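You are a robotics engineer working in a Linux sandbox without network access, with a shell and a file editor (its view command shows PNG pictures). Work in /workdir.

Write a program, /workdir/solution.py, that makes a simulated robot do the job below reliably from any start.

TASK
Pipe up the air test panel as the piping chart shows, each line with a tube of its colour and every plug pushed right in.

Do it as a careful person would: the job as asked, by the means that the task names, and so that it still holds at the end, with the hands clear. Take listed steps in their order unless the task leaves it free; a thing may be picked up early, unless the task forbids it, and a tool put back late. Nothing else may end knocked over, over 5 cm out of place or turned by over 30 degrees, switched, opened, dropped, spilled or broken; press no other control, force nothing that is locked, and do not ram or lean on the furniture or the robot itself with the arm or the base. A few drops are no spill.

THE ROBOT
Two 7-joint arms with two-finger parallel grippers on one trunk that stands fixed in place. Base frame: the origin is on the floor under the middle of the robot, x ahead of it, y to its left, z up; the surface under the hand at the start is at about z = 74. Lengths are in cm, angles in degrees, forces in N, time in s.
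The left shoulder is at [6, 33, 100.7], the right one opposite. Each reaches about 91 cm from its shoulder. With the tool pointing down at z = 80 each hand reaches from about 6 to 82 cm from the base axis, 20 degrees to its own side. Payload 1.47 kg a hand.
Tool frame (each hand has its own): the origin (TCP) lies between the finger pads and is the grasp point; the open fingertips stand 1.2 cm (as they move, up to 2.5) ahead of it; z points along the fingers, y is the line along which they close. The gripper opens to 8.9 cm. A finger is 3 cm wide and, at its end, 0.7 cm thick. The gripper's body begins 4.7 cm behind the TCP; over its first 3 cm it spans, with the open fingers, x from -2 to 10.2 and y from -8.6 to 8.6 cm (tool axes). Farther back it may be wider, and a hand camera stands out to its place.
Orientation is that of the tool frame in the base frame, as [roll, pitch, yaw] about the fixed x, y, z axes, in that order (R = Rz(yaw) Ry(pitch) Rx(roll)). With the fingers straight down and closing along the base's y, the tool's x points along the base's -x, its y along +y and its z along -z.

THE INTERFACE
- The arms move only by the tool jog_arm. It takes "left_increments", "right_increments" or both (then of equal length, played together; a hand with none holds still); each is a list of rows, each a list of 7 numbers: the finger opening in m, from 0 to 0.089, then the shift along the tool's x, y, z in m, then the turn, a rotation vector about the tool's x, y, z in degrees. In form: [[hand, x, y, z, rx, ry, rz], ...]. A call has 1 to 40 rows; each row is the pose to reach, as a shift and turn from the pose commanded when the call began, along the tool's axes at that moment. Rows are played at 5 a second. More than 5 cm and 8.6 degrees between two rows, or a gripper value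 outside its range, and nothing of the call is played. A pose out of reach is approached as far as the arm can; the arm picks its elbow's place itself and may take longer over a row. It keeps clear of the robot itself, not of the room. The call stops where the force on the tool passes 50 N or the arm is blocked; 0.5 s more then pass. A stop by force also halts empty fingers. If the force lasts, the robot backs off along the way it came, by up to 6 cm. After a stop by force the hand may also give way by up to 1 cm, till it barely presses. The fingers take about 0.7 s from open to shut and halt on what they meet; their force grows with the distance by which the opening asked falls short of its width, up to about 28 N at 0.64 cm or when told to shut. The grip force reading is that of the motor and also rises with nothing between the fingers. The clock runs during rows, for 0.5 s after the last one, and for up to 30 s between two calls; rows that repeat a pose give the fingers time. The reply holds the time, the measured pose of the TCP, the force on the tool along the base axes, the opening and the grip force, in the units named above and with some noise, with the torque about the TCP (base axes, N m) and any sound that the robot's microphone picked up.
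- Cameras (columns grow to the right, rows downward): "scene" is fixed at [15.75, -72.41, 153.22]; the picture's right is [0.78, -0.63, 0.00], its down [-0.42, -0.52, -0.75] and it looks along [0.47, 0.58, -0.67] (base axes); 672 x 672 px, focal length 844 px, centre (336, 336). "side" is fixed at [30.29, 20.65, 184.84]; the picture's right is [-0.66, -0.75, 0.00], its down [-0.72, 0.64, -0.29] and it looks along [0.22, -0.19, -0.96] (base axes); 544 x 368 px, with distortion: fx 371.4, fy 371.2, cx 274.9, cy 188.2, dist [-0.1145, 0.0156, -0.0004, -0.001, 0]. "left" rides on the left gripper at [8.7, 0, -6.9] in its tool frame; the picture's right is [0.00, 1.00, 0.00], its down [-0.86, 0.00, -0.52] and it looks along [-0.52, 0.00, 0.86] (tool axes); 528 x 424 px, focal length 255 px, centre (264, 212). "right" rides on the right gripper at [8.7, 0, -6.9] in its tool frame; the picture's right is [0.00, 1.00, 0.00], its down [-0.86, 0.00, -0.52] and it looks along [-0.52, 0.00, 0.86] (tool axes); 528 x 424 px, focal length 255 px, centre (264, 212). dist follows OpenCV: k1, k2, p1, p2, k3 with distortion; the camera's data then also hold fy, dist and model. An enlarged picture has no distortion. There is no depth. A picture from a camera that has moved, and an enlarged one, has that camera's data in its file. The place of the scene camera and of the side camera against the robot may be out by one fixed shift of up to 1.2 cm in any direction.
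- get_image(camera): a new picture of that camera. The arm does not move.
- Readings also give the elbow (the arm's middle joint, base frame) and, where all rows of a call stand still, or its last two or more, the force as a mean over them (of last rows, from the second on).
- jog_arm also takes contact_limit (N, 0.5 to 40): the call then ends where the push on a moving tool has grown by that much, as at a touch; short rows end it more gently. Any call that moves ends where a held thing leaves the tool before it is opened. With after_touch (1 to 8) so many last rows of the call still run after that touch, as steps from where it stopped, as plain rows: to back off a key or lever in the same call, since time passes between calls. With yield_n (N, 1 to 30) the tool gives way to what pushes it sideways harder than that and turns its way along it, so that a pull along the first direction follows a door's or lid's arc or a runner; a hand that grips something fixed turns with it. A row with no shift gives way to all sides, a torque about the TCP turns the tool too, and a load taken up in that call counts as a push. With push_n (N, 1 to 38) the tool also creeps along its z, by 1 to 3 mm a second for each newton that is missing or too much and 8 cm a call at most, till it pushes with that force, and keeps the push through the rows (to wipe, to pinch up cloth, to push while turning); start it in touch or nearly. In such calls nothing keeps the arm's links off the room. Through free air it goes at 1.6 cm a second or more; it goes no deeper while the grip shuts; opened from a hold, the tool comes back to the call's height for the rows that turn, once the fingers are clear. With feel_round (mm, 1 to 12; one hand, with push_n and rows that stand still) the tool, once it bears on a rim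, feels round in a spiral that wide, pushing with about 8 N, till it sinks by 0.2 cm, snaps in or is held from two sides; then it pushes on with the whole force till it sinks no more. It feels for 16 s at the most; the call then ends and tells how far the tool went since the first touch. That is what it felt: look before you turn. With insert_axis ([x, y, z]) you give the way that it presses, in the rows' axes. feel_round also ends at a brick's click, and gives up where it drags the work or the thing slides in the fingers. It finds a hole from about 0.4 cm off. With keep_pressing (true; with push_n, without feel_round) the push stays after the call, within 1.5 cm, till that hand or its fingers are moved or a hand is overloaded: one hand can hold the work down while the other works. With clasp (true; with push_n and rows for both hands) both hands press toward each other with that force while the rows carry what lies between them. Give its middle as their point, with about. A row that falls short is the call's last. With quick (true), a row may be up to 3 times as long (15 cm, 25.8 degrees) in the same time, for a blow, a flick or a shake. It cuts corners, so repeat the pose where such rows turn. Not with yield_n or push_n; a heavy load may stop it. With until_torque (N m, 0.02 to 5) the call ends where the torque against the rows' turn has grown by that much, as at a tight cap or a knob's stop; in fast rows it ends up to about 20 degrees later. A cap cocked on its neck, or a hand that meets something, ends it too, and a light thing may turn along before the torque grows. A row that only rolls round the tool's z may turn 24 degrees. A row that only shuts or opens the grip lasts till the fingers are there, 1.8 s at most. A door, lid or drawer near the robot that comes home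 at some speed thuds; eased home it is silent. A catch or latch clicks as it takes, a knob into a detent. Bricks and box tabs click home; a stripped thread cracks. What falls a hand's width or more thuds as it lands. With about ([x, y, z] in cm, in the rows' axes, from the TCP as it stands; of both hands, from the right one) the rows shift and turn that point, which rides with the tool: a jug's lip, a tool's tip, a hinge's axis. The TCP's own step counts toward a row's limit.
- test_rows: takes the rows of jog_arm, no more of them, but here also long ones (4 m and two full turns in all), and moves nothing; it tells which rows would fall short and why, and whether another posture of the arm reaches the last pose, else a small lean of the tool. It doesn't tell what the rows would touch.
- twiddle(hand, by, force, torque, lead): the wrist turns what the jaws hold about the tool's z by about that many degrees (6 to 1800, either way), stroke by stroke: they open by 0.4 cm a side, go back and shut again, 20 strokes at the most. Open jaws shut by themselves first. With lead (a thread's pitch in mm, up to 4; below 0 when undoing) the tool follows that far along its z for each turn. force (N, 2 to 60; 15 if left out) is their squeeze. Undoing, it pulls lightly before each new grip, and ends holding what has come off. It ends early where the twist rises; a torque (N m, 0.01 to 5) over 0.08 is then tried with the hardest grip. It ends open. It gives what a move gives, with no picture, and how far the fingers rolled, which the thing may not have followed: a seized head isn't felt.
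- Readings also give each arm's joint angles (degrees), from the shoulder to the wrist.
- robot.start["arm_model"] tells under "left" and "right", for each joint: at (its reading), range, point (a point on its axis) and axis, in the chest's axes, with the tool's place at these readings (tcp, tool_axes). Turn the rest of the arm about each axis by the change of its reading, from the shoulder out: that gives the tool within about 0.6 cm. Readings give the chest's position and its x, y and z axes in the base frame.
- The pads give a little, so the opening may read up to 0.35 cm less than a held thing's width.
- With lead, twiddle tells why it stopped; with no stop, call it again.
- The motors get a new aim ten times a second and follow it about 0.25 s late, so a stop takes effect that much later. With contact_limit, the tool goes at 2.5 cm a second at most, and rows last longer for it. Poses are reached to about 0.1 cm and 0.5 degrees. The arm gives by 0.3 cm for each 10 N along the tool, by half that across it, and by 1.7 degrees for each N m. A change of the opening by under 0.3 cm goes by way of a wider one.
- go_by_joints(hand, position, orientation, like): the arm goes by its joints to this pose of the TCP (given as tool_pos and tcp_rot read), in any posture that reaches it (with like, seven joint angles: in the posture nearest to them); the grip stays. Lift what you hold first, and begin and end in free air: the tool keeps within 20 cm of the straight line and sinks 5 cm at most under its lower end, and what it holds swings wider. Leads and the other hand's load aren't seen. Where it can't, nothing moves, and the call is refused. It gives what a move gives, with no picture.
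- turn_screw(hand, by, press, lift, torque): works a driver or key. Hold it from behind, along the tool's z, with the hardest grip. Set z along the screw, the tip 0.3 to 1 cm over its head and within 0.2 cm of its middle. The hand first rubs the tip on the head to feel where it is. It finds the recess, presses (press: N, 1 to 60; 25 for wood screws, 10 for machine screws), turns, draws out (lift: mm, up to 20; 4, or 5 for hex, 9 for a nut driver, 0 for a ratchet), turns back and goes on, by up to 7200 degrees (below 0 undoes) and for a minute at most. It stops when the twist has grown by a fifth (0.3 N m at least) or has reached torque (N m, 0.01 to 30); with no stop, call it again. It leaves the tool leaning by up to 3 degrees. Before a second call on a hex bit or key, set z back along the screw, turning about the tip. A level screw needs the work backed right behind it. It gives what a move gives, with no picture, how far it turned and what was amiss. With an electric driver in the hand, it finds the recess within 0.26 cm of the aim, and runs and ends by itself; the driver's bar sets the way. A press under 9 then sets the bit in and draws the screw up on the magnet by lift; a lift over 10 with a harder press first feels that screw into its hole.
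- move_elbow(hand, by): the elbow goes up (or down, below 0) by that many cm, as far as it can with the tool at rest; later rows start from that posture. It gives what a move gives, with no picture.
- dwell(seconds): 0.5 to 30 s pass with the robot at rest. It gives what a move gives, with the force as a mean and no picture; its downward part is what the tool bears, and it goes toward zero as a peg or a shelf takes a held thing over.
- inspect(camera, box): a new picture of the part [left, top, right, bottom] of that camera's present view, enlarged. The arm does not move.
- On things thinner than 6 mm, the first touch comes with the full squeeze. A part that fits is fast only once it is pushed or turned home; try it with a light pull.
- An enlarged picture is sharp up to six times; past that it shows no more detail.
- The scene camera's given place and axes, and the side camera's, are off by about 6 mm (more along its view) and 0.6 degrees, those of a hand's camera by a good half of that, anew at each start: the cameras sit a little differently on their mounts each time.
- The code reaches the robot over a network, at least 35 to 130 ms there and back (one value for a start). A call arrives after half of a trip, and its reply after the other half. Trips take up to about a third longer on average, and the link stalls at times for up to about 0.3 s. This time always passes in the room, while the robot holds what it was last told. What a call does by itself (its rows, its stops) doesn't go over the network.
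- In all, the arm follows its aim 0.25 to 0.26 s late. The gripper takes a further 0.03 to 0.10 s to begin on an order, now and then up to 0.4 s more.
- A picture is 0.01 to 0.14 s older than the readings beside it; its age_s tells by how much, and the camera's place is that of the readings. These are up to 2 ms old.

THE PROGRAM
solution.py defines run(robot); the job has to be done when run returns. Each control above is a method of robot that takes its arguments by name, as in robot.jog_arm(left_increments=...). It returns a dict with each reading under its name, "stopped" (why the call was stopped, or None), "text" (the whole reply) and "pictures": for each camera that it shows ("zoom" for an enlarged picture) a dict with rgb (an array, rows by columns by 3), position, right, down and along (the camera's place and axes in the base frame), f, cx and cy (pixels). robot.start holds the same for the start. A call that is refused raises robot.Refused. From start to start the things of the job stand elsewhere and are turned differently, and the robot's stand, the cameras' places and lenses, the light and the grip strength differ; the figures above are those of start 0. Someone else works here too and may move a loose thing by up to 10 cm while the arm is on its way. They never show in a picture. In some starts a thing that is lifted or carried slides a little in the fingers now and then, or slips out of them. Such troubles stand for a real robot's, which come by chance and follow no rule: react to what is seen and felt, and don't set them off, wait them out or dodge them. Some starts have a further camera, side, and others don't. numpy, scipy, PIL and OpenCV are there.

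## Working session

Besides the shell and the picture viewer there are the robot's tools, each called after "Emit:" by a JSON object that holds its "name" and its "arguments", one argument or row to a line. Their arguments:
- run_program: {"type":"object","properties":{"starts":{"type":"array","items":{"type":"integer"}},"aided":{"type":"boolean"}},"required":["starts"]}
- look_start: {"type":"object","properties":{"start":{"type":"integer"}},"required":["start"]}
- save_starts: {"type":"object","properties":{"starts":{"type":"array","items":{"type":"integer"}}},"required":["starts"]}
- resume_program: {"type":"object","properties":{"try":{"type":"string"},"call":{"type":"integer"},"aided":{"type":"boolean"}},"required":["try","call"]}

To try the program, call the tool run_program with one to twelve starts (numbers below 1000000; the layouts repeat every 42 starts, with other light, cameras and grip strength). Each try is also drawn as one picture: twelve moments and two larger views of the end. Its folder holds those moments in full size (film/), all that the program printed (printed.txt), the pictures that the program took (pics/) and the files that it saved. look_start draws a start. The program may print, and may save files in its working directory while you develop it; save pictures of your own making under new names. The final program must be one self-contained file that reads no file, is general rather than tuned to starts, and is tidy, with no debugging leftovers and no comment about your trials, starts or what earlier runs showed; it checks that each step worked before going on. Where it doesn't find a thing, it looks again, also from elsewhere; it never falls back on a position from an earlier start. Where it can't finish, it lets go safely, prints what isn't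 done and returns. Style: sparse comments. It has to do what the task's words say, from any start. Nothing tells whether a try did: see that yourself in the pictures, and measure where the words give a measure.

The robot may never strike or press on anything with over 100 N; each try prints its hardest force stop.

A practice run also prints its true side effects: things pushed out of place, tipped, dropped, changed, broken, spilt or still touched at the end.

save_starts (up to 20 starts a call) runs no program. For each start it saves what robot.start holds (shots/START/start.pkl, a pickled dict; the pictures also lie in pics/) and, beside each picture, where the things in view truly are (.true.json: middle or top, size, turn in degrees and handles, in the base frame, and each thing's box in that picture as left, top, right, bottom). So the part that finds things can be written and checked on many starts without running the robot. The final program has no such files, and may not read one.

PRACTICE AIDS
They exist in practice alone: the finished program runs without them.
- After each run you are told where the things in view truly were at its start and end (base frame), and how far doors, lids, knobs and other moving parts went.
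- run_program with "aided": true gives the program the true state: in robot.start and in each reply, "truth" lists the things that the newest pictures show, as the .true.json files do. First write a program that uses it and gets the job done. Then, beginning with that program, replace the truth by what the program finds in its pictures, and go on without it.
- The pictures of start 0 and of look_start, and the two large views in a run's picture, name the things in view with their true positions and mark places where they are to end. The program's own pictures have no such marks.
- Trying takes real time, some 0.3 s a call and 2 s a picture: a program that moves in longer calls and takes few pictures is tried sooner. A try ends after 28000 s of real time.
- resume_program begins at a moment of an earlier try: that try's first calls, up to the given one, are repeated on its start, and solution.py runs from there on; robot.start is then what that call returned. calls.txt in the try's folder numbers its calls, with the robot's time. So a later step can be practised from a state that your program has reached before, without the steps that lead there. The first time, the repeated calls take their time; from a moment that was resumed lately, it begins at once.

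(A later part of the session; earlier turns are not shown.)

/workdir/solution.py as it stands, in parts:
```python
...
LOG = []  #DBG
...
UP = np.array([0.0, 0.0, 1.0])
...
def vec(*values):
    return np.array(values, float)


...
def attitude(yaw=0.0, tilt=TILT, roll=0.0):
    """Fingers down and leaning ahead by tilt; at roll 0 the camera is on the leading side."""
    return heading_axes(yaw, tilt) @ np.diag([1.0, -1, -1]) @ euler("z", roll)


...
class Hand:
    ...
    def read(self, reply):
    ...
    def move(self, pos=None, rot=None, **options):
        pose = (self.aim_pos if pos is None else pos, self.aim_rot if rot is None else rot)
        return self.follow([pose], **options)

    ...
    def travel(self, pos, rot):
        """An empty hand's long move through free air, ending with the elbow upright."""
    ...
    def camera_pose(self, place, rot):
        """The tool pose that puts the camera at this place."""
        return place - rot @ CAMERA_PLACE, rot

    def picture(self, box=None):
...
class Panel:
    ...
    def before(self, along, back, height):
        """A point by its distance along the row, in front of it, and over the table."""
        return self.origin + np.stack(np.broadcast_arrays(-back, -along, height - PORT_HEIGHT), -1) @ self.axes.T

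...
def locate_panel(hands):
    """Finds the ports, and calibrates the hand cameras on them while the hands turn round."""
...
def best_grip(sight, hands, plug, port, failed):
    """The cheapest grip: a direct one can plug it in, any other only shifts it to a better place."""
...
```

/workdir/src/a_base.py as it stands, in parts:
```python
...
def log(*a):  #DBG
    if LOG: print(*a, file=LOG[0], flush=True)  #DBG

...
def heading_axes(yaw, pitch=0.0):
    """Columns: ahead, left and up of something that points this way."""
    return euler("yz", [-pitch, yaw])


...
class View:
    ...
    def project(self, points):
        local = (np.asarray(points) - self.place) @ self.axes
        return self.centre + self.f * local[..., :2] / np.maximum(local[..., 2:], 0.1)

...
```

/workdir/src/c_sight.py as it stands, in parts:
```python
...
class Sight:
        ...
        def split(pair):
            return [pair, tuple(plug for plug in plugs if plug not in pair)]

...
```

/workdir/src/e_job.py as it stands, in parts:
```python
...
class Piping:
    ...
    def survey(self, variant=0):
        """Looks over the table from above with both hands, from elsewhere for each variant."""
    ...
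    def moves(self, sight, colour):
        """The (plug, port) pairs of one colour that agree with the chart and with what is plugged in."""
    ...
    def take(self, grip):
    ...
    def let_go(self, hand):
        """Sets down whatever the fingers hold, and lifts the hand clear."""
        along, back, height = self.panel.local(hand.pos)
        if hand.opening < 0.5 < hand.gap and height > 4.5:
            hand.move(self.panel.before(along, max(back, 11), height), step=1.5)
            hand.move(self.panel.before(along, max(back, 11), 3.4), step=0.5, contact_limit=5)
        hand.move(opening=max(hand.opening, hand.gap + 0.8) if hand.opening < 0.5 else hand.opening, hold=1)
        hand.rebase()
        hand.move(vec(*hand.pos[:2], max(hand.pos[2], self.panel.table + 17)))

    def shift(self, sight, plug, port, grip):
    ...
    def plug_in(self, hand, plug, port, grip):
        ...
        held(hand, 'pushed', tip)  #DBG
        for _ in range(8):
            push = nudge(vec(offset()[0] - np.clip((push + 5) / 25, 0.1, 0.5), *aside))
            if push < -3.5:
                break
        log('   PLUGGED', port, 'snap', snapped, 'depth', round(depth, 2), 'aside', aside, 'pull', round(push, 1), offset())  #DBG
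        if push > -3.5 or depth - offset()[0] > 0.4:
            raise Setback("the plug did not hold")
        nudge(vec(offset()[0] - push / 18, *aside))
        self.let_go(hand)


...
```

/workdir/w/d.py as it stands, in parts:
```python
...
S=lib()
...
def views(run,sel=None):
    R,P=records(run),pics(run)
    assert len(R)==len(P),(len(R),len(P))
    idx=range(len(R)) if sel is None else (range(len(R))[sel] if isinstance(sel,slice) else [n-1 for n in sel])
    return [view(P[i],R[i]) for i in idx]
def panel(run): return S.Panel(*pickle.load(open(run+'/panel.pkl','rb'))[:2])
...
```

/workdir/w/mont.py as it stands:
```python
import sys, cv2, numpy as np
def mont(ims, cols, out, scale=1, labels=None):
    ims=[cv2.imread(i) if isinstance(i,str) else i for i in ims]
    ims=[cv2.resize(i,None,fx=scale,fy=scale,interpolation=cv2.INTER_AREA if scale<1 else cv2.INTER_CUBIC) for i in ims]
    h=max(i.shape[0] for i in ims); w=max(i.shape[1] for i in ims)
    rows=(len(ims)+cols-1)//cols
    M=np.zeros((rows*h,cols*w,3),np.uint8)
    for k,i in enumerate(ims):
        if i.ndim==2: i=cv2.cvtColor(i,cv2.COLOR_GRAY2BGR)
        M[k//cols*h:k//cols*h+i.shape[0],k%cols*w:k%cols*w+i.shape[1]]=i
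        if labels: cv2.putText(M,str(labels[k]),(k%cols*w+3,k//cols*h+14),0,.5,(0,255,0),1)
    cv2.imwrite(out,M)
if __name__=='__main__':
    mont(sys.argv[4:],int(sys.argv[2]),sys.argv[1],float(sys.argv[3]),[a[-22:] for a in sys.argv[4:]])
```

Emit:
{"name": "run_program", "arguments": {
  "starts": [0,7,17,21],
  "aided": true
}}

```text
start 0: the program ran to its end; ended at 1054 s after 803 calls; force stops 0; side effects: none; picture: runs/012_start0/film.png
truly, at the start (base frame, cm): black air tube middle [50.7, 9.3, 75.1]; black plug middle [62.5, 7.4, 74.7], turned -112.0 degrees; black plug middle [60.7, 2.9, 74.7], turned -112.0 degrees; white air tube middle [49.8, 31.2, 74.4]; white plug middle [61.5, 33.9, 74.7], turned -88.0 degrees; white plug middle [61.7, 29.1, 74.7], turned -88.0 degrees; blue air tube middle [42.8, -16.5, 74.4]; blue plug middle [54.5, -13.6, 74.7], turned -88.0 degrees; blue plug middle [54.6, -18.3, 74.7], turned -87.0 degrees; white air tube middle [41.7, -28.6, 74.8]; white plug middle [50.0, -20.3, 74.7], turned -57.0 degrees; white plug middle [51.5, -22.1, 74.7], turned -44.0 degrees; blue air tube middle [43.0, 11.4, 74.4]; blue plug middle [53.9, 16.5, 74.7], turned -77.0 degrees; blue plug middle [55.0, 11.8, 74.7], turned -77.0 degrees; red air tube middle [42.9, -30.6, 74.7]
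truly, at the end (base frame, cm): black air tube middle [54.3, 35.1, 75.8]; black plug middle [65.1, 30.7, 74.8], turned -120.0 degrees; black plug middle [65.1, 34.5, 78.8], turned -89.0 degrees; white air tube middle [53.9, 8.5, 76.9]; white plug middle [65.3, 14.5, 78.8], turned -90.0 degrees; white plug middle [65.2, 1.6, 78.8], turned -91.0 degrees; blue air tube middle [50.5, 2.6, 75.1]; blue plug middle [59.7, -3.8, 74.7], turned -142.0 degrees; blue plug middle [61.3, -1.5, 74.8], turned -102.0 degrees; white air tube middle [54.3, -24.2, 75.6]; white plug middle [61.0, -21.1, 75.6], turned -114.0 degrees; white plug middle [65.1, -35.4, 78.8], turned -92.0 degrees; blue air tube middle [48.7, 11.7, 74.4]; blue plug middle [53.4, -2.9, 74.7], turned -26.0 degrees; blue plug middle [58.7, 24.2, 74.8], turned 126.0 degrees; red air tube middle [45.7, -0.2, 74.8]
Not done: []

start 7: the program ran to its end; ended at 837 s after 613 calls; force stops 0; side effects: none; picture: runs/012_start7/film.png
truly, at the start (base frame, cm): black air tube middle [35.0, -6.2, 74.4]; black plug middle [46.9, -5.0, 74.7], turned -96.0 degrees; black plug middle [46.4, -9.7, 74.7], turned -96.0 degrees; white air tube middle [44.8, 22.6, 74.4]; white plug middle [56.7, 21.1, 74.7], turned -109.0 degrees; white plug middle [55.2, 16.5, 74.7], turned -109.0 degrees; blue air tube middle [42.7, -17.2, 74.4]; blue plug middle [54.7, -17.3, 74.7], turned -102.0 degrees; blue plug middle [53.7, -22.0, 74.7], turned -102.0 degrees; white air tube middle [36.4, -33.2, 74.4]; white plug middle [46.4, -26.6, 74.7], turned -68.0 degrees; white plug middle [48.2, -31.0, 74.7], turned -68.0 degrees; blue air tube middle [37.4, 5.0, 74.4]; blue plug middle [48.4, 9.7, 74.7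], turned -79.0 degrees; blue plug middle [49.4, 5.0, 74.7], turned -79.0 degrees; red air tube middle [44.8, -37.7, 74.4]
truly, at the end (base frame, cm): black air tube middle [53.0, 6.6, 75.6]; black plug middle [60.5, 22.4, 74.7], turned -45.0 degrees; black plug middle [60.2, 0.9, 78.8], turned -87.0 degrees; white air tube middle [37.9, 8.8, 74.4]; white plug middle [47.7, -0.2, 74.8], turned 63.0 degrees; white plug middle [50.5, 13.5, 74.8], turned 98.0 degrees; blue air tube middle [46.7, -20.2, 76.2]; blue plug middle [60.1, -16.6, 78.8], turned -90.0 degrees; blue plug middle [53.1, -32.5, 77.4], turned -136.0 degrees; white air tube middle [48.1, -15.3, 78.0]; white plug middle [60.2, -3.4, 78.8], turned -92.0 degrees; white plug middle [51.9, -32.6, 75.2], turned -110.0 degrees; blue air tube middle [50.7, 5.8, 78.2]; blue plug middle [59.7, 20.2, 78.7], turned -82.0 degrees; blue plug middle [60.3, -7.8, 78.8], turned -92.0 degrees; red air tube middle [51.8, -36.1, 77.0]
Not done: []

start 17: the program ran to its end; ended at 1412 s after 1053 calls; force stops 1, the hardest at 67 N; side effects: none; picture: runs/012_start17/film.png
truly, at the start (base frame, cm): black air tube middle [45.9, 7.9, 74.9]; black plug middle [57.8, 8.2, 74.7], turned -102.0 degrees; black plug middle [56.8, 3.4, 74.7], turned -101.0 degrees; white air tube middle [43.8, 20.7, 74.4]; white plug middle [54.6, 26.0, 74.7], turned -75.0 degrees; white plug middle [55.8, 21.4, 74.7], turned -75.0 degrees; blue air tube middle [37.1, -14.4, 74.9]; blue plug middle [48.8, -15.6, 74.7], turned -106.0 degrees; blue plug middle [48.5, -16.9, 75.3], turned -95.0 degrees; white air tube middle [44.1, -20.4, 74.4]; white plug middle [56.3, -18.6, 74.7], turned -107.0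 degrees; white plug middle [54.8, -23.1, 74.7], turned -108.0 degrees; blue air tube middle [30.0, 7.2, 74.3]; blue plug middle [41.4, 10.8, 74.7], turned -84.0 degrees; blue plug middle [42.0, 6.1, 74.7], turned -84.0 degrees; red air tube middle [45.5, -43.8, 74.4]
truly, at the end (base frame, cm): black air tube middle [51.8, 26.0, 75.2]; black plug middle [59.2, 34.3, 78.6], turned -86.0 degrees; black plug middle [59.4, 30.6, 74.8], turned -11.0 degrees; white air tube middle [49.0, 0.2, 75.9]; white plug middle [60.1, 3.4, 74.7], turned 116.0 degrees; white plug middle [60.2, 1.6, 78.7], turned 90.0 degrees; blue air tube middle [46.3, -34.9, 75.9]; blue plug middle [51.6, -24.5, 74.8], turned 157.0 degrees; blue plug middle [53.1, -26.2, 74.7], turned 131.0 degrees; white air tube middle [53.4, -29.9, 77.2]; white plug middle [63.8, -35.9, 82.4], turned -144.0 degrees; white plug middle [60.3, -35.4, 78.8], turned -91.0 degrees; blue air tube middle [47.8, -3.2, 76.6]; blue plug middle [48.5, -15.0, 75.2], turned -167.0 degrees; blue plug middle [60.0, -2.8, 78.8], turned -89.0 degrees; red air tube middle [46.2, -14.9, 75.8]
Stopped: too many attempts
Not done: ['VALVE C']

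start 21: the program ran to its end; ended at 1317 s after 989 calls; force stops 0; side effects: none; picture: runs/012_start21/film.png
truly, at the start (base frame, cm): black air tube middle [42.1, 4.3, 74.4]; black plug middle [54.1, 4.1, 74.7], turned -103.0 degrees; black plug middle [53.0, -0.6, 74.7], turned -103.0 degrees; white air tube middle [48.0, 15.6, 74.4]; white plug middle [57.1, 23.5, 74.7], turned -61.0 degrees; white plug middle [59.4, 19.3, 74.7], turned -61.0 degrees; blue air tube middle [47.8, -23.6, 74.4]; blue plug middle [58.2, -17.6, 74.7], turned -72.0 degrees; blue plug middle [59.7, -22.2, 74.7], turned -72.0 degrees; white air tube middle [45.2, -31.3, 74.6]; white plug middle [56.3, -26.7, 74.7], turned -77.0 degrees; white plug middle [56.6, -29.4, 74.7], turned -68.0 degrees; blue air tube middle [50.4, 2.9, 75.1]; blue plug middle [59.3, 11.0, 74.7], turned -65.0 degrees; blue plug middle [61.2, 6.7, 74.7], turned -65.0 degrees; red air tube middle [46.8, -37.3, 74.6]
truly, at the end (base frame, cm): black air tube middle [53.4, 2.5, 75.5]; black plug middle [64.8, 4.6, 74.7], turned -93.0 degrees; black plug middle [65.2, 1.0, 78.8], turned -90.0 degrees; white air tube middle [50.5, 6.3, 75.2]; white plug middle [63.8, 6.2, 74.8], turned -104.0 degrees; white plug middle [54.9, -6.4, 74.9], turned -145.0 degrees; blue air tube middle [53.5, -17.1, 76.1]; blue plug middle [65.0, -16.7, 78.7], turned -89.0 degrees; blue plug middle [59.5, -6.9, 74.8], turned -39.0 degrees; white air tube middle [50.5, -17.9, 75.5]; white plug middle [65.3, -12.2, 78.7], turned -90.0 degrees; white plug middle [53.2, -33.4, 74.7], turned -150.0 degrees; blue air tube middle [49.6, 15.4, 77.7]; blue plug middle [46.2, 2.0, 74.9], turned -9.0 degrees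; blue plug middle [65.2, 20.5, 78.8], turned -90.0 degrees; red air tube middle [51.1, -43.8, 75.8]
Stopped: too many attempts
Not done: ['REGULATOR OUT']
```

```bash
cd /workdir && grep -E 'HANDLE|PLUGGED|SETBACK|shift to' runs/012_start0/log.txt | cut -c1-150
```

```text
HANDLE 36.0 <black [60.67  3.07 74.69] y-21.1 p0.0 L0.86> VALVE IN <sleeve DIRECT left [59.83  3.4  74.69] y-21 t15.0 open2.9 sq0.00 c1.2>
   PLUGGED VALVE IN snap True depth 1.66 aside (0, 0) pull -5.5 [1.67 0.02 0.03]
HANDLE 81.2 <black [57.65  5.5  74.69] y-6.2 p0.0 L0.87> REGULATOR OUT <sleeve DIRECT left [56.75  5.59 74.69] y-6 t15.0 open2.9 sq0.00 c1.1>
   PLUGGED REGULATOR OUT snap True depth 1.64 aside (0, 0.25) pull -3.6 [1.63 0.01 0.41]
HANDLE 136.4 <blue [ 54.51 -13.62  74.69] y3.0 p0.0 L1.00> VALVE D <sleeve DIRECT right [ 53.61 -13.66  74.69] y3 t15.0 open2.9 sq0.00 c1.1>
   PLUGGED VALVE D snap True depth 1.64 aside (0, 0) pull -5.0 [ 1.66 -0.    0.2 ]
HANDLE 181.2 <white [61.64 33.13 74.69] y-0.5 p0.0 L0.91> PRESS UP <sleeve DIRECT left [60.74 33.14 74.69] y-0 t15.0 open2.5 sq0.00 c1.2>
SETBACK the hand did not reach the plug
HANDLE 179.7 <red [ 53.4  -35.55  74.69] y-20.0 p0.0 L1.00> EJECTOR AIR <sleeve DIRECT right [ 52.55 -35.24  74.69] y-20 t15.0 open2.9 sq0.00 c1.2>
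   PLUGGED EJECTOR AIR snap True depth 1.66 aside (0, 0) pull -6.2 [ 1.67  0.01 -0.  ]
HANDLE 233.9 <red [ 56.2  -46.2   74.69] y-1.8 p0.0 L0.99> VALVE E <sleeve DIRECT right [ 55.3  -46.17  74.69] y-2 t15.0 open2.4 sq0.00 c1.2>
   PLUGGED VALVE E snap True depth 1.68 aside (0, 0) pull -4.9 [1.67 0.02 0.07]
HANDLE 278.2 <yellow [57.17 -3.88 74.69] y-25.0 p0.0 L1.00> CUP <sleeve DIRECT right [56.35 -3.5  74.69] y-25 t15.0 open2.9 sq0.00 c1.2>
   PLUGGED CUP snap True depth 1.69 aside (0, 0) pull -3.7 [ 1.65 -0.01  0.22]
HANDLE 327.2 <yellow [ 55.63 -14.12  74.69] y44.3 p0.0 L1.00> EJECTOR VAC <stem shift right [ 57.42 -12.38  74.69] y44 t15.0 open2.3 sq0.00 c4.3>
   shift to [57.91 -9.51 76.99]
HANDLE 351.6 <yellow [ 52.08 -17.69  74.69] y-50.4 p0.0 L1.00> EJECTOR VAC <tube shift right [ 47.82 -12.42  74.29] y-50 t0.0 open1.9 sq0.00 c4.5>
SETBACK a finger landed on something
HANDLE 372.8 <blue [56.91 26.16 74.69] y42.9 p0.0 L0.81> GATE SHUT <tube shift left [51.53 21.19 74.29] y43 t0.0 open1.6 sq0.00 c5.2>
   shift to [50.62  8.67 76.69]
HANDLE 398.1 <yellow [56.11 -9.45 74.69] y0.0 p0.0 L1.00> EJECTOR VAC <sleeve DIRECT right [55.21 -9.45 74.69] y0 t15.0 open2.9 sq0.00 c1.1>
   PLUGGED EJECTOR VAC snap True depth 1.53 aside (0, 0) pull -4.0 [ 1.54 -0.01  0.03]
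HANDLE 444.0 <blue [55.35 21.81 74.69] y32.6 p0.0 L1.00> GATE SHUT <sleeve DIRECT right [54.6  21.33 74.69] y33 t15.0 open2.9 sq0.00 c3.1>
   PLUGGED GATE SHUT snap True depth 1.67 aside (0, 0) pull -3.7 [1.67 0.01 0.18]
HANDLE 496.8 <white [61.75 29.66 74.69] y3.7 p0.0 L0.92> VALVE A <sleeve DIRECT left [60.85 29.6  74.69] y4 t15.0 open2.9 sq0.00 c1.2>
   PLUGGED VALVE A snap True depth 1.63 aside (0, 0.25) pull -6.5 [1.63 0.   0.06]
HANDLE 548.0 <white [57.9  25.85 74.69] y58.1 p0.0 L0.82> PRESS UP <stem shift left [59.22 27.97 74.69] y58 t15.0 open2.3 sq0.00 c4.4>
   shift to [58.89 14.49 76.99]
HANDLE 571.5 <white [58.62 14.4  74.69] y45.0 p0.0 L0.96> PRESS UP <sleeve DIRECT left [57.98 13.76 74.69] y45 t15.0 open2.9 sq0.00 c1.3>
   PLUGGED PRESS UP snap True depth 1.6 aside (0, 0.25) pull -7.1 [1.64 0.01 0.07]
HANDLE 550.1 <white [ 55.3  -26.58  74.69] y51.2 p0.0 L0.86> GATE OPEN <tube shift right [ 52.45 -30.17  74.29] y51 t0.0 open2.1 sq0.00 c4.0>
   shift to [ 54.34 -34.36  76.69]
HANDLE 642.0 <white [ 57.79 -30.88  74.69] y36.2 p0.0 L0.90> GATE OPEN <sleeve DIRECT right [ 57.07 -31.41  74.69] y36 t15.0 open2.9 sq0.00 c1.2>
   PLUGGED GATE OPEN snap True depth 1.6 aside (0, 0) pull -6.1 [1.59 0.01 0.19]
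HANDLE 687.9 <white [ 54.01 -25.36  74.69] y56.3 p0.0 L0.91> VALVE C <sleeve DIRECT right [ 53.23 -26.53  74.69] y56 t15.0 open2.6 sq0.00 c2.1>
SETBACK the plug did not find its port
HANDLE 743.8 <white [ 54.86 -15.47  74.69] y57.6 p0.0 L0.97> VALVE C <tube shift right [ 47.89 -27.14  74.29] y55 t0.0 open1.6 sq0.50 c10.0>
SETBACK a finger landed on something
HANDLE 762.0 <white [ 54.88 -15.42  74.69] y56.8 p0.0 L0.97> VALVE C <tube shift right [ 48.98 -25.27  74.29] y57 t0.0 open1.4 sq0.50 c9.5>
SETBACK a finger landed on something
HANDLE 779.4 <white [ 54.9  -15.38  74.69] y57.6 p0.0 L0.92> VALVE C <tube shift right [ 46.93 -28.05  74.29] y50 t0.0 open1.6 sq0.30 c9.3>
   shift to [ 44.09 -26.94  76.69]
HANDLE 803.7 <white [ 43.25 -22.07  74.69] y86.9 p0.0 L0.97> VALVE C <tube shift right [ 42.94 -26.63  74.29] y87 t0.0 open1.8 sq0.00 c4.3>
   shift to [ 46.33 -30.29  76.69]
HANDLE 832.1 <white [ 61.95 -32.87  74.69] y-19.2 p0.0 L0.85> VALVE C <sleeve DIRECT right [ 61.1  -32.57  74.69] y-19 t22.0 open2.9 sq0.00 c1.3>
   PLUGGED VALVE C snap True depth 1.71 aside (0, 0.25) pull -5.7 [ 1.72 -0.03  0.22]
HANDLE 883.6 <blue [ 55.83 -19.5   74.69] y42.2 p0.0 L0.95> VALVE B <stem shift right [ 57.68 -17.82  74.69] y42 t15.0 open2.3 sq0.00 c4.4>
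   shift to [52.92 -9.51 76.99]
HANDLE 909.3 <blue [ 56.76 -22.89  74.69] y-20.2 p0.0 L0.93> VALVE B <stem shift right [ 59.11 -23.75  74.69] y-20 t15.0 open2.0 sq0.00 c4.4>
   shift to [ 58.92 -17.41  76.99]
HANDLE 932.9 <blue [ 57.   -17.6   74.69] y-1.8 p0.0 L0.93> VALVE B <sleeve DIRECT right [ 56.1  -17.57  74.69] y-2 t15.0 open2.9 sq0.00 c1.2>
   PLUGGED VALVE B snap True depth 1.7 aside (0, 0) pull -5.0 [ 1.68 -0.01  0.06]
HANDLE 977.4 <blue [ 56.76 -22.75  74.69] y-25.6 p0.0 L1.00> PRESS DOWN <tube shift right [ 52.02 -20.41  74.29] y-26 t0.0 open1.6 sq0.00 c4.5>
   shift to [53.73 -8.78 76.69]
HANDLE 1006.4 <blue [57.33 -2.21 74.69] y21.0 p0.0 L1.00> PRESS DOWN <sleeve DIRECT left [56.49 -2.53 74.69] y21 t15.0 open2.9 sq0.00 c1.4>
   PLUGGED PRESS DOWN snap True depth 1.61 aside (0, 0) pull -3.9 [ 1.58 -0.01  0.21]
```

View /workdir/runs/012_start0/film.png

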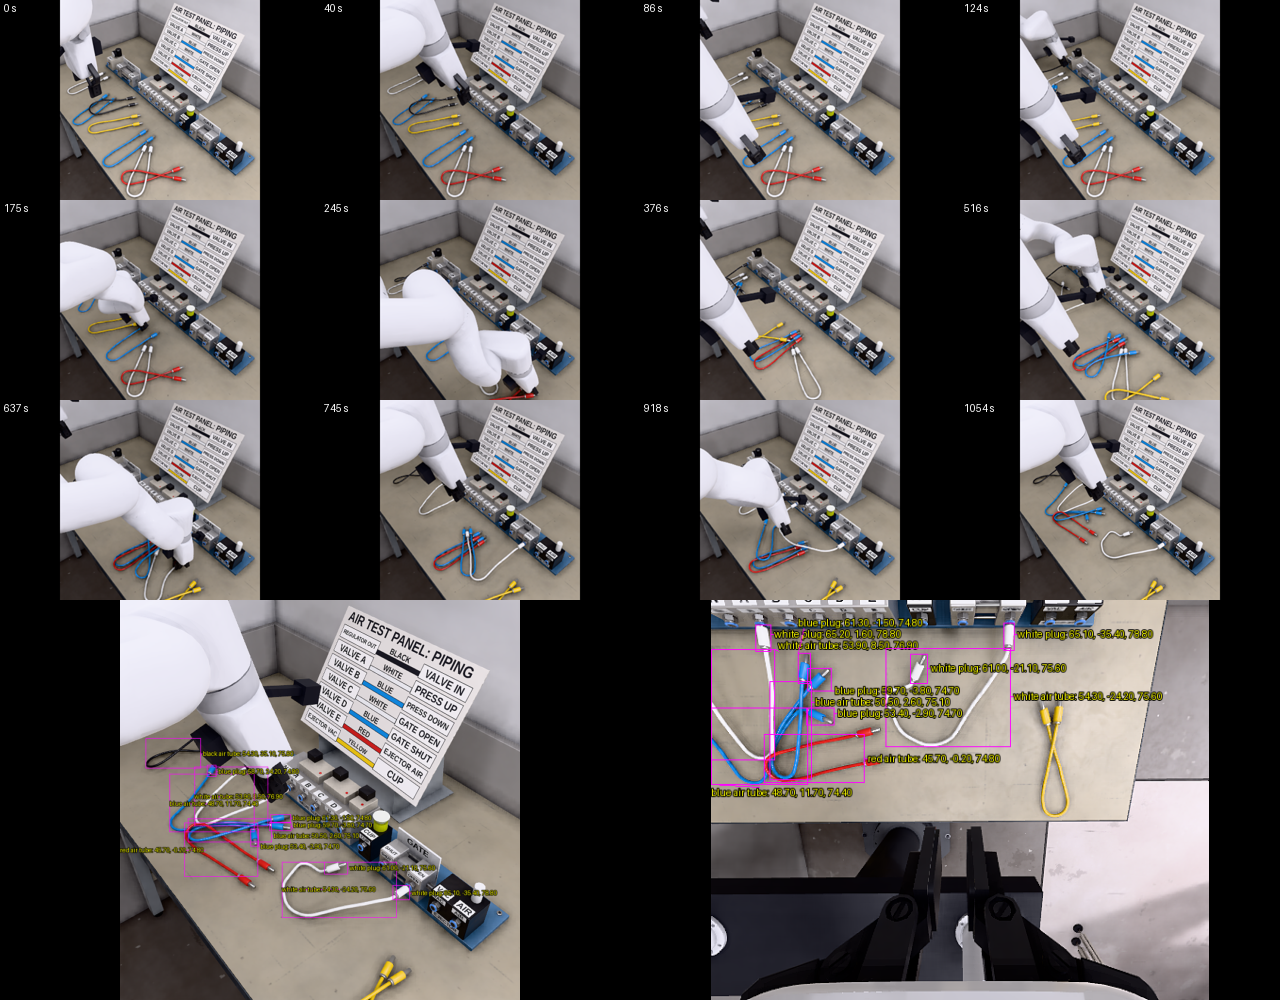

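```bash
cd /workdir && awk '/HANDLE 36/,/SURVEY/' runs/012_start0/log.txt | cut -c1-175 | awk '/nudge/{print; next} /^    \./{keep=$0; n++; if(n<10||n>24)print; next} {print}' ; ./py - <<'EOF'
from d import *
V=views('runs/012_start0',[13,15,16,17,18,19,20,27])
mont([v.rgb[:,:,::-1] for v in V],4,'/tmp/a.png',.7,[v.n for v in V])
EOF
```

```text
HANDLE 36.0 <black [60.67  3.07 74.69] y-21.1 p0.0 L0.86> VALVE IN <sleeve DIRECT left [59.83  3.4  74.69] y-21 t15.0 open2.9 sq0.00 c1.2>
    . 44.1 r [ 29.98 -36.   107.97] [-179.9, -15.1, -0.2] F [-0.4 -0.9  0.5] gap 8.88 el -28.83 [-10 -61   0 147   3  80 -10] 
    . 46.2 l [51.95 -1.31 86.96] [179.8, -14.5, -20.9] F [0.4 0.6 0.9] gap 2.96 el 25.18 [ 33  18   5 116 -10  33  24] 
    . 47.6 l [54.56  5.03 87.11] [179.8, -14.6, -20.9] F [-0.6  0.9  0.1] gap 2.96 el 27.07 [ 26  15   4 120  -6  31  14] 
CLOSE [16, 15] [<black [60.7   2.96 74.69] y-21.0 p0.0 L0.82>]
   fitted <black [60.7   2.96 74.74] y-21.3 p-1.4 L0.95> [('black plug', [60.7, 2.9, 74.7], -112.0, 90)]
   grip <sleeve DIRECT left [59.87  3.29 74.76] y-21 t15.0 open2.9 sq0.00 c1.2>
    . 49.6 l [59.19  3.5  78.91] [179.8, -14.6, -20.8] F [ 0.4 -0.3 -0.1] gap 3.0 el 24.04 [ 26  32   3 110  -8  24  15] 
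    . 51.6 l [59.09  3.54 76.81] [179.8, -14.7, -20.9] F [-0.9  1.1  2.8] gap 3.0 el 23.37 [ 27  34   2 110  -8  22  15] 
   down [-0.17  0.01 -0.08] [-0.9  1.1  2.8]
    . 52.8 l [59.12  3.57 76.83] [179.9, -14.7, -20.9] F [-0.18  1.12  2.66] gap 1.39 el 23.37 [ 27  34   2 110  -8  22  15] 
   gap 1.39
   HELD gripped 17 tip [62.85  2.14 74.68] [('black plug', [60.7, 3.0, 74.7], -111.0, 90)]
    . 55.2 l [60.84  5.98 80.75] [179.8, -14.5, 0.1] F [ 0.1  0.1 -0.8] gap 1.39 el 23.27 [ 32  31  -4 107  -9  30  35] 
   HELD ready 18 tip [64.83  5.98 78.58] [('black plug', [62.5, 6.0, 78.6], -90.0, 90)]
    . 57.0 l [61.65  6.05 80.91] [179.8, -14.5, 0.1] F [ 0.08  0.15 -0.17] gap 1.39 el 23.25 [ 31  32  -4 105  -8  30  35] 
   nudge [-0.43  0.05 -0.04] [ 0.08  0.15 -0.17] 1.39 
    . 58.5 l [62.27  5.93 80.99] [179.8, -14.5, 0.1] F [ 0.03  0.31 -0.14] gap 1.39 el 23.13 [ 31  33  -4 104  -8  31  34] 
   nudge [ 0.19 -0.07  0.04] [ 0.03  0.31 -0.14] 1.39 
   nudge [ 0.41  0.   -0.01] [-1.5  -0.48 -1.7 ] 1.39 
   nudge [ 0.58 -0.02 -0.04] [-4.24  0.34 -0.62] 1.39 
   nudge [ 0.89  0.01 -0.02] [-3.1  -0.45 -2.07] 1.39 
   nudge [ 1.04  0.02 -0.  ] [-4.87  0.22 -1.27] 1.39 
   nudge [ 1.11 -0.   -0.02] [-7.89  0.61  0.44] 1.39 
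   nudge [ 1.23 -0.01 -0.04] [-11.51   1.52   1.74] 1.39 
   nudge [ 1.56 -0.01 -0.05] [-10.49   1.47   0.63] 1.39 snap
   nudge [ 1.66  0.   -0.03] [-10.54   1.38  -0.28] 1.39 
   nudge [ 1.66  0.   -0.05] [-15.15   2.44   1.56] 1.39 
   HELD pushed 19 tip [67.73  6.   78.74] [('black plug', [65.4, 6.0, 78.8], -90.0, 89)]
   nudge [ 1.67 -0.   -0.03] [-5.72  0.46 -2.17] 1.39 
   nudge [1.67 0.02 0.03] [ 5.51 -3.05 -7.74] 1.39 
   PLUGGED VALVE IN snap True depth 1.66 aside (0, 0) pull -5.5 [1.67 0.02 0.03]
   nudge [1.66 0.02 0.02] [-2.39 -0.8  -5.67] 1.39 
    . 79.8 l [54.93  6.03 90.83] [-180.0, -14.5, 0.2] F [ 0.   0.6 -0.2] gap 2.07 el 26.86 [ 35  12  -5 116 -10  40  38] 
    . 81.2 l [ 43.59  17.52 111.02] [179.9, -15.9, 0.0] F [ 0.6 -0.3 -1.1] gap 2.07 el 36.64 [ 28 -25  -2 122  -8  69  28] 
    . 82.6 r [ 43.65 -27.42 110.92] [179.9, -15.6, 0.0] F [ 0.8 -1.   0.6] gap 8.88 el -35.02 [ 11 -31   0 127  -3  69  11] 
SURVEY [20, 21] ['VALVE IN']
```

View /tmp/a.png

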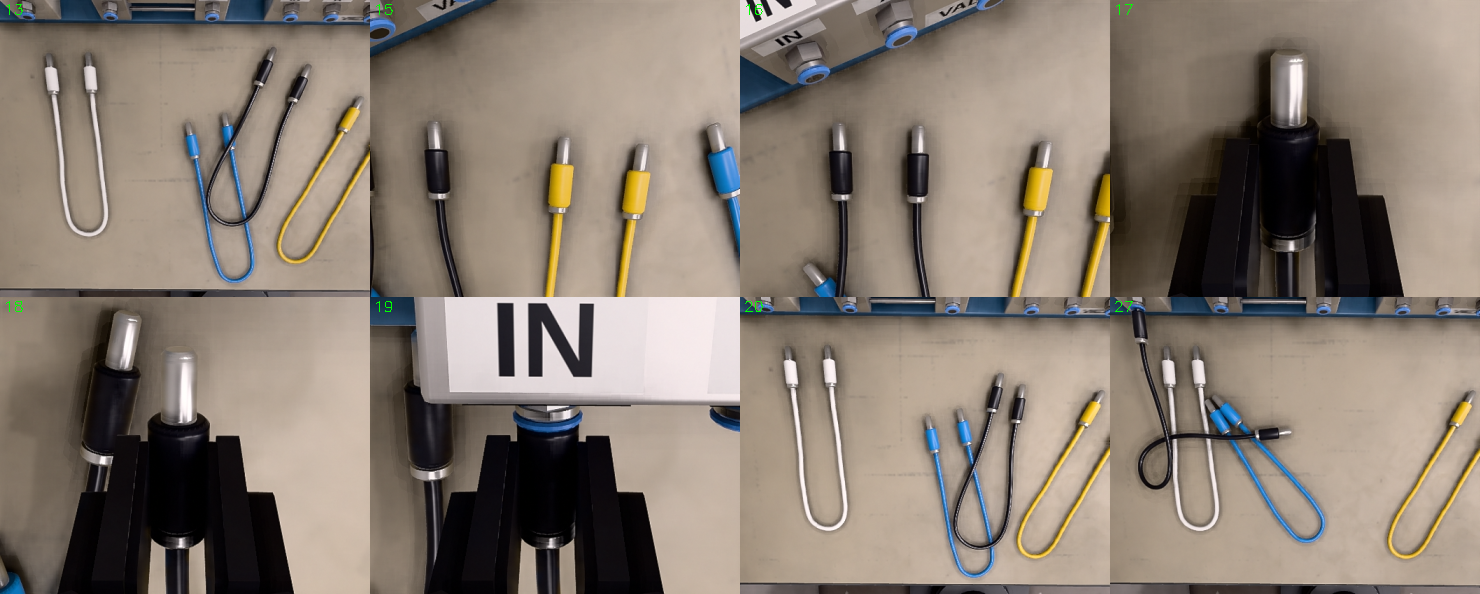

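```bash
cd /workdir && awk '/HANDLE 81.2/,/SURVEY/' runs/012_start0/log.txt | cut -c1-150 | grep -vE '^    \.' | sed -n 3,16p;  awk '/HANDLE 181.2/,/SURVEY/' runs/012_start0/log.txt | cut -c1-190 | sed -n 2,9p; cat runs/012_*/log.txt | grep -o "EXTRA.*" | sed -E 's/[0-9]+(\.[0-9]+)?/N/g' | cut -c1-200 | sort | uniq -c | sort -rn | head -20; cat runs/012_*/log.txt | grep -E "SETBACK|refused" | cut -c1-100| sort | uniq -c; cat runs/012_*/log.txt | grep PLUGGED | grep -o "snap [A-Za-z]*\|aside ([^)]*)" | sort | uniq -c
```

```text
   fitted <black [57.62  5.45 74.74] y-5.9 p1.6 L0.87> [('black plug', [57.6, 5.4, 74.7], -96.0, 90)]
   grip <sleeve DIRECT left [56.73  5.55 74.71] y-6 t15.0 open2.9 sq0.00 c1.1>
   down [ 0.02  0.03 -0.05] [-0.4  0.7  0.4]
   gap 1.34
   HELD gripped 24 tip [59.91  5.29 74.8 ] [('black plug', [57.6, 5.5, 74.7], -96.0, 90)]
   HELD ready 25 tip [64.91 34.56 78.82] [('black plug', [62.6, 34.5, 78.7], -90.0, 90)]
   nudge [-0.3  -0.02  0.  ] [0.04 0.19 0.12] 1.34 
   nudge [ 0.21 -0.05  0.04] [-0.4   0.19  0.08] 1.34 
   nudge [ 0.24 -0.02  0.04] [-6.67 -0.12  4.21] 1.34 
   nudge [-0.13  0.01  0.11] [ 0.19  0.27 -0.09] 1.34 
   nudge [-0.21  0.06  0.2 ] [-0.15  0.27 -0.1 ] 1.34 
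   nudge [ 0.2  -0.03  0.2 ] [-1.07  0.3  -0.75] 1.34 
   nudge [0.42 0.01 0.12] [-1.69 -0.47 -2.6 ] 1.34 
   nudge [ 0.57 -0.01  0.13] [-3.38 -0.85 -3.41] 1.34 
    . 185.8 l [55.04 26.37 87.18] [-179.9, -15.1, -0.6] F [ 1.   0.2 -0.6] gap 3.01 el 31.32 [ 21   4 -13 134  -3  27  10] 
    . 187.0 l [55.15 33.28 87.28] [-179.9, -15.2, -0.6] F [ 0.5 -0.1  0.6] gap 3.01 el 32.75 [ 15   3 -16 135   2  26  -3] 
CLOSE [37, 36] [<white [61.57 33.07 74.69] y-0.6 p0.0 L0.84>]
   fitted <white [61.59 33.07 74.74] y-0.6 p1.9 L0.89> [('white plug', [61.6, 33.1, 74.7], -90.0, 90)]
   grip <sleeve DIRECT left [60.69 33.08 74.71] y-1 t15.0 open2.3 sq0.70 c6.9>
    . 188.8 l [60.52 33.43 79.79] [-179.6, -16.1, -0.2] F [-4.3  4.  13. ] gap 2.58 el 30.87 [ 12  22 -11 126  11  17  -9] 
SETBACK the hand did not reach the plug
    . 189.8 l [60.51 33.61 79.68] [-179.5, -16.2, 0.0] F [-2.44  5.72 11.91] gap 2.63 el 31.07 [ 12  22 -11 126  12  16  -9] 
     54 EXTRA {'heard': 'snap'}
     42 EXTRA {'stopped': "stopped in row N (right hand): the force on the tool changed by as much as was asked; the commanded pose now lies on the row's line, as far along as the tool go"}
     27 EXTRA {'heard': 'pop'}
     19 EXTRA {'stopped': 'stopped in row N (right hand): the held thing left the tool; the commanded pose is now the measured one'}
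     14 EXTRA {'stopped': 'stopped in row N (left hand): the held thing left the tool; the commanded pose is now the measured one'}
     10 EXTRA {'heard': 'thud'}
      9 EXTRA {'stopped': "stopped in row N (left hand): the force on the tool changed by as much as was asked; the commanded pose now lies on the row's line, as far along as the tool got"}
      6 EXTRA {'right hand out of reach, approached as far as the arm can': 'row N'}
      2 EXTRA {'the left forearm leant on something, up to N N': ''}
      2 EXTRA {'stopped': "stopped in row N (right hand): the force on the tool changed by as much as was asked; the commanded pose now lies on the row's line, as far along as the tool g"}
      1 EXTRA {'stopped': 'stopped in row N (right hand): the force on the tool passed its limit at N N (the readings are from after the stop); the commanded pose is now the measured on'}
      1 EXTRA {'stopped': 'stopped in row N (left hand): the held thing left the tool; the commanded pose is now the measured one', 'heard': 'pop'}
      1 EXTRA {'stopped': "stopped in row N (left hand): the force on the tool changed by as much as was asked; the commanded pose now lies on the row's line, as far along as the tool go"}
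      1 EXTRA {'heard': 'thud, thud'}
      1 EXTRA {'heard': 'pop, pop'}
     17 SETBACK a finger landed on something
      8 SETBACK the fingers do not hold the sleeve
      3 SETBACK the fingers do not hold the stem
      1 SETBACK the hand did not reach the plug
      1 SETBACK the plug could not be carried to its port
      3 SETBACK the plug did not find its port
      3 SETBACK the plug did not hold
     11 SETBACK the plug is not where it was seen
      2 aside (0, -0.25)
     43 aside (0, 0)
      8 aside (0, 0.25)
      4 aside (0, 0.5)
      3 snap False
     54 snap True
```

```bash
cd /workdir && grep -h -B7 "leant\|passed its limit" runs/012_*/log.txt | grep -v option | cut -c1-215 | sed 's/EXTRA.*stopped in row/X/' | head -30; cat > w/sb.py <<'EOF'
# show close views of setbacks: sb.py RUNGLOB pattern [max]
from d import *
import re
ims=[];lab=[]
for r in sorted(glob.glob(sys.argv[1])):
    close=None;grip=None
    for line in open(r+'/log.txt'):
        if line.startswith('HANDLE'): h=line; grip=None; close=None
        if line.startswith('CLOSE'): close=int(re.search(r'\[(\d+)',line)[1])
        if line.startswith('   grip'): grip=line
        if re.search(sys.argv[2],line) and close:
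            v=views(r,[close])[0]; im=v.rgb[:,:,::-1].copy()
            P=np.array(re.search(r'\[([^\]]*)\]',h)[1].split(),float); cv2.circle(im,v.project(P).astype(int),5,(0,255,0),2)
            m=grip and re.search(r'\[([^\]]*)\] y(\S+) t\S+ open(\S+)',grip)
            if m:
                G=np.array(m[1].split(),float); A=S.heading_axes(float(m[2])); o=float(m[3])/2
                for s in (1,-1): cv2.polylines(im,[v.project(G+np.array([[-1.5,s*o,0],[1.5,s*o,0],[1.5,s*(o+.7),0],[-1.5,s*(o+.7),0]])@A.T).astype(np.int32)],True,(0,255,0),1)
            ims.append(im); lab.append(r.split('start')[1]+' '+h.split()[1]+' '+h.split()[2]+' n'+str(close)); close=None
k=int(sys.argv[3]) if len(sys.argv)>3 else 20
print(len(ims)); mont(ims[:k],5,'/tmp/a.png',.55,lab)
EOF
./py w/sb.py 'runs/012_*' 'SETBACK (a finger|the hand did|the fingers)' 25
```

```text
HANDLE 656.1 <black [29.41 13.54 74.63] y156.0 p0.0 L0.65> REGULATOR OUT <sleeve shift left [30.23 13.17 74.63] y-24 t15.0 open2.9 sq0.00 c3.6>
    . 677.0 l [20.43  9.81 87.11] [-180.0, -14.9, -24.2] F [0.5 0.5 0. ] gap 2.96 el 45.51 [ 52 -45  15 174   2  39  38] EXTRA {'heard': 'thud'}
    . 678.2 l [23.27 16.12 87.07] [179.8, -14.9, -24.1] F [ 0.9 -0.9  0. ] gap 2.96 el 48.74 [ 45 -59   5 180  -2  45  26] 
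CLOSE [113, 112] []
SETBACK the plug is not where it was seen
    . 679.5 l [23.28 16.11 87.07] [179.9, -14.9, -24.1] F [ 0.17 -0.01 -0.04] gap 2.96 el 48.69 [ 45 -59   5 180  -2  45  26] 
    . 680.5 l [23.28 16.24 90.84] [-179.9, -14.8, -24.3] F [-0.5  0.8  0.7] gap 2.96 el 49.5 [ 45 -64   5 175  -2  55  24] EXTRA {'the left forearm leant on something, up to 22 N': ''}
    . 682.2 l [ 38.73  17.62 110.94] [179.9, -16.1, -0.1] F [0.8 0.5 0.4] gap 2.96 el 38.99 [ 30 -34   0 129  -8  71  31] EXTRA {'the left forearm leant on something, up to 25 N': ''}
--
    . 830.4 r [54.69 11.82 79.28] [179.9, -15.7, 35.1] F [ 0.7 -1.2  5.7] gap 2.66 el -20.54 [ 30  41  16  95 -23  31  23] 
    . 833.3 r [54.19 11.65 76.81] [179.7, -14.9, 34.6] F [ 0.2 -1.   0.5] gap 2.66 el -19.94 [ 31  43  14  96 -24  29  25] X 9 (right hand): the force on the tool changed by as much a
   down [-0.23 -0.09 -0.02] [ 0.2 -1.   0.5]
    . 834.0 r [54.19 11.65 76.81] [179.7, -14.9, 34.6] F [ 0.6 -0.6  0.5] gap 2.66 el -19.94 [ 31  43  14  96 -24  29  25] 
    . 835.2 r [54.25 11.56 76.83] [179.7, -14.9, 34.6] F [-0.25  0.1   0.4 ] gap 1.36 el -19.94 [ 31  43  14  96 -24  29  25] 
   gap 1.36
   HELD gripped 144 tip [57.6  13.85 74.43] [('blue plug', [55.6, 12.5, 74.8], -49.0, 79)]
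    . 839.0 r [53.78  4.15 83.28] [-177.6, -20.8, 26.3] F [ 3.4 10.7 -4.1] gap 1.36 el -25.02 [ 24  25  14 116 -20  20  27] X 11 (right hand): the force on the tool passed its limit a
29
```

View /tmp/a.png

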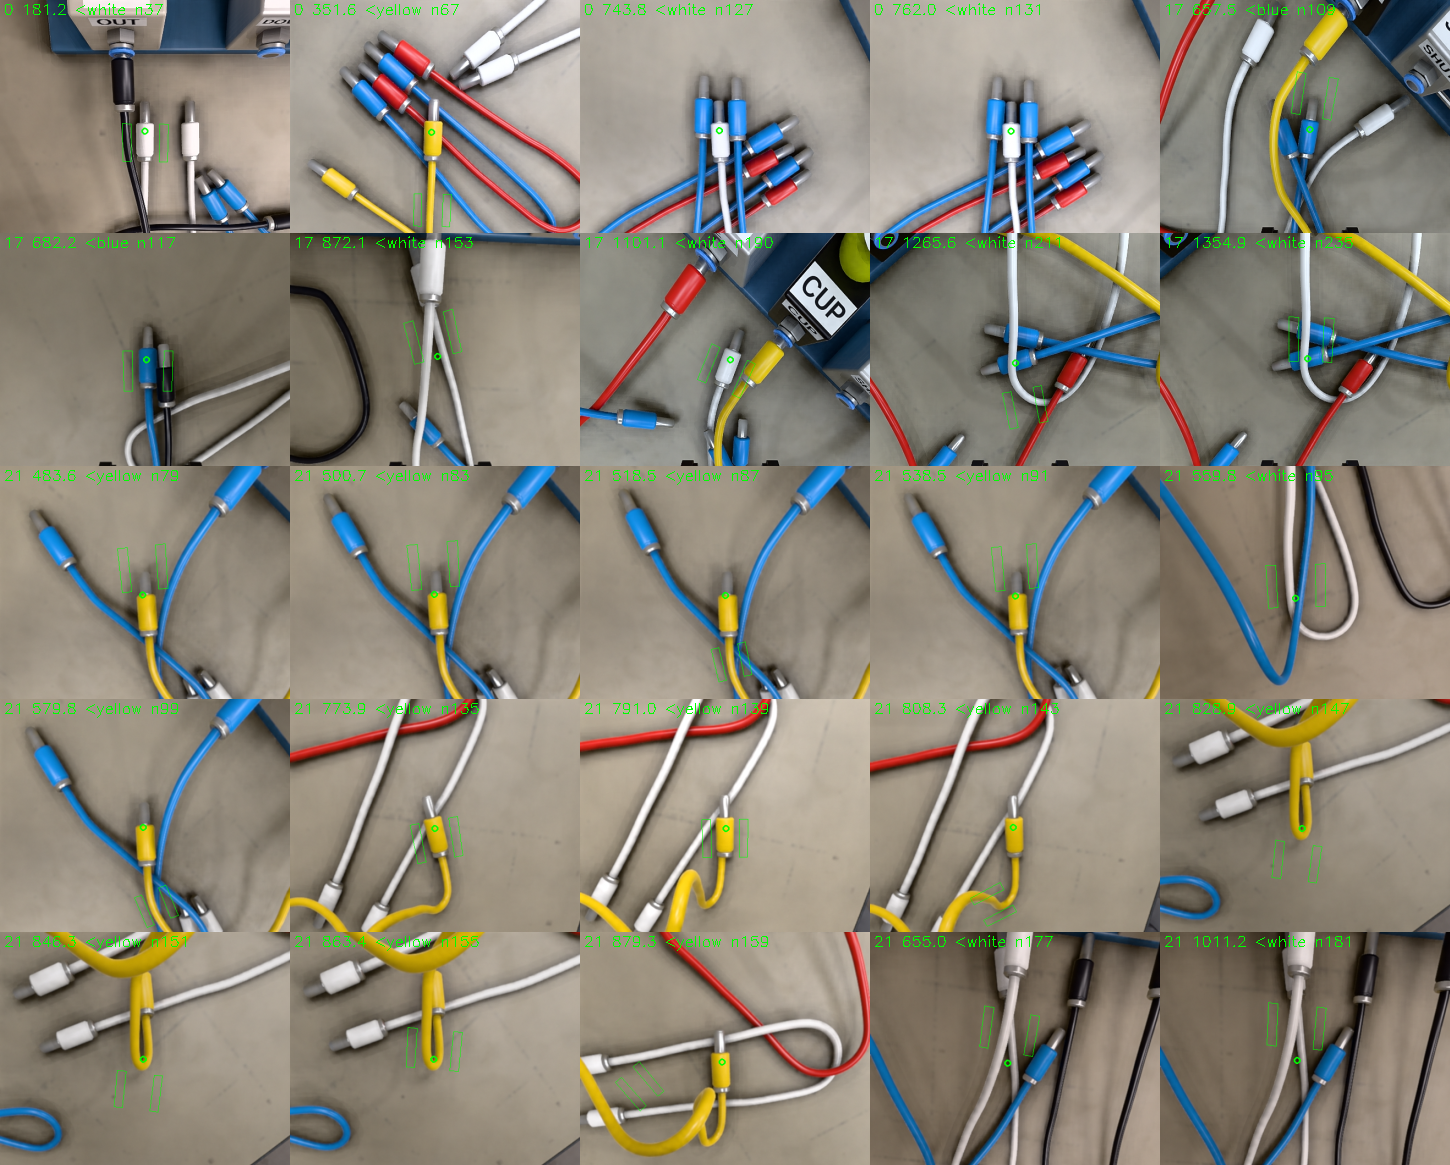

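```bash
cd /workdir && python3 - <<'EOF'
s=open('src/e_job.py').read()
s=s.replace('''            hand.move(self.panel.before(along, max(back, 11), 3.4), step=0.5, contact_limit=5)
''','''            hand.move(self.panel.before(along, max(back, 11), 3.4), step=0.5, contact_limit=5)
        self.release(hand)

    def release(self, hand):
''')
s=s.replace('''push / 18, *aside))
        self.let_go(hand)''','''push / 18, *aside))
        self.release(hand)''').replace('''contact_limit=5)
        self.let_go(hand)''','''contact_limit=5)
        self.release(hand)''')
open('src/e_job.py','w').write(s)
EOF
cat > w/e.py <<'EOF'


def run(robot):
    LOG.extend([open('log.txt','w'),open('views.pkl','wb')])
    j=Piping(robot); j.panel=p=locate_panel(j.hands); L,R=j.hands
    pickle.dump((p.origin,p.yaw),open('panel.pkl','wb'))
    sight=j.survey()
    plug,port=[m for m in j.moves(sight,'white') if m[1]=='VALVE A'][0]
    grip=best_grip(sight,[L],plug,port,[])
    # right camera watches from the side
    rot=attitude(90,62)
    R.travel(*R.camera_pose(p.before(48,14,24),rot))
    j.take(grip)
    def snap(tag):
        v=R.picture([100,10,430,275]); w=L.picture()
        log('SNAP',tag,v.n,w.n,L.pos,L.force,[(t['centre'],t['yaw'],t.get('tilt')) for t in w.truth if t['name']=='white plug' and t['centre'][1]>0])
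    base=L.aim_pos.copy(); base[0]=p.origin[0]-14
    for h in (4,8,13,20,30):
        L.move(base+h*UP,attitude(),step=2,hold=5); snap(h)
    L.move(base+7*UP,step=1.5,hold=3); snap('down')
    for d in (-8,-16):
        L.move(base+vec(0,d,7),step=2,hold=2); snap(d)
EOF
cat src/*.py w/e.py > solution.py
```

```text
(no output)
```

Emit:
{"name": "run_program", "arguments": {
  "starts": [33],
  "aided": true
}}

```text
start 33: the program ran to its end; ended at 85 s after 66 calls; force stops 0; side effects: ap white tube1 b is still touched; picture: runs/013_start33/film.png
truly, at the start (base frame, cm): black air tube middle [53.0, 12.5, 74.4]; black plug middle [64.3, 16.3, 74.7], turned -83.0 degrees; black plug middle [64.9, 11.5, 74.7], turned -83.0 degrees; white air tube middle [53.9, 39.1, 74.4]; white plug middle [65.3, 43.0, 74.7], turned -83.0 degrees; white plug middle [65.9, 38.2, 74.7], turned -83.0 degrees; blue air tube middle [49.5, -1.0, 74.9]; blue plug middle [60.9, -3.2, 74.7], turned 82.0 degrees; blue plug middle [58.7, -7.8, 74.8], turned 49.0 degrees; white air tube middle [45.1, -13.6, 74.4]; white plug middle [56.6, -10.1, 74.7], turned -84.0 degrees; white plug middle [57.1, -14.9, 74.7], turned -84.0 degrees; blue air tube middle [49.0, 21.5, 74.4]; blue plug middle [59.8, 26.7, 74.7], turned -76.0 degrees; blue plug middle [61.0, 22.1, 74.7], turned -76.0 degrees; red air tube middle [50.0, -31.9, 74.4]
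truly, at the end (base frame, cm): black air tube middle [53.0, 12.5, 74.4]; black plug middle [64.3, 16.3, 74.7], turned -83.0 degrees; black plug middle [64.9, 11.5, 74.7], turned -83.0 degrees; white air tube middle [46.8, 25.2, 76.7]; white plug middle [56.0, 35.3, 74.7], turned -55.0 degrees; white plug middle [58.8, 21.9, 81.8], turned -90.0 degrees; blue air tube middle [49.5, -1.0, 74.9]; blue plug middle [60.9, -3.2, 74.7], turned 82.0 degrees; blue plug middle [58.7, -7.8, 74.8], turned 49.0 degrees; white air tube middle [45.1, -13.6, 74.4]; white plug middle [56.6, -10.1, 74.7], turned -84.0 degrees; white plug middle [57.1, -14.9, 74.7], turned -84.0 degrees; blue air tube middle [49.0, 21.5, 74.4]; blue plug middle [59.8, 26.7, 74.7], turned -76.0 degrees; blue plug middle [61.0, 22.1, 74.7], turned -76.0 degrees; red air tube middle [50.0, -31.9, 74.4]
```

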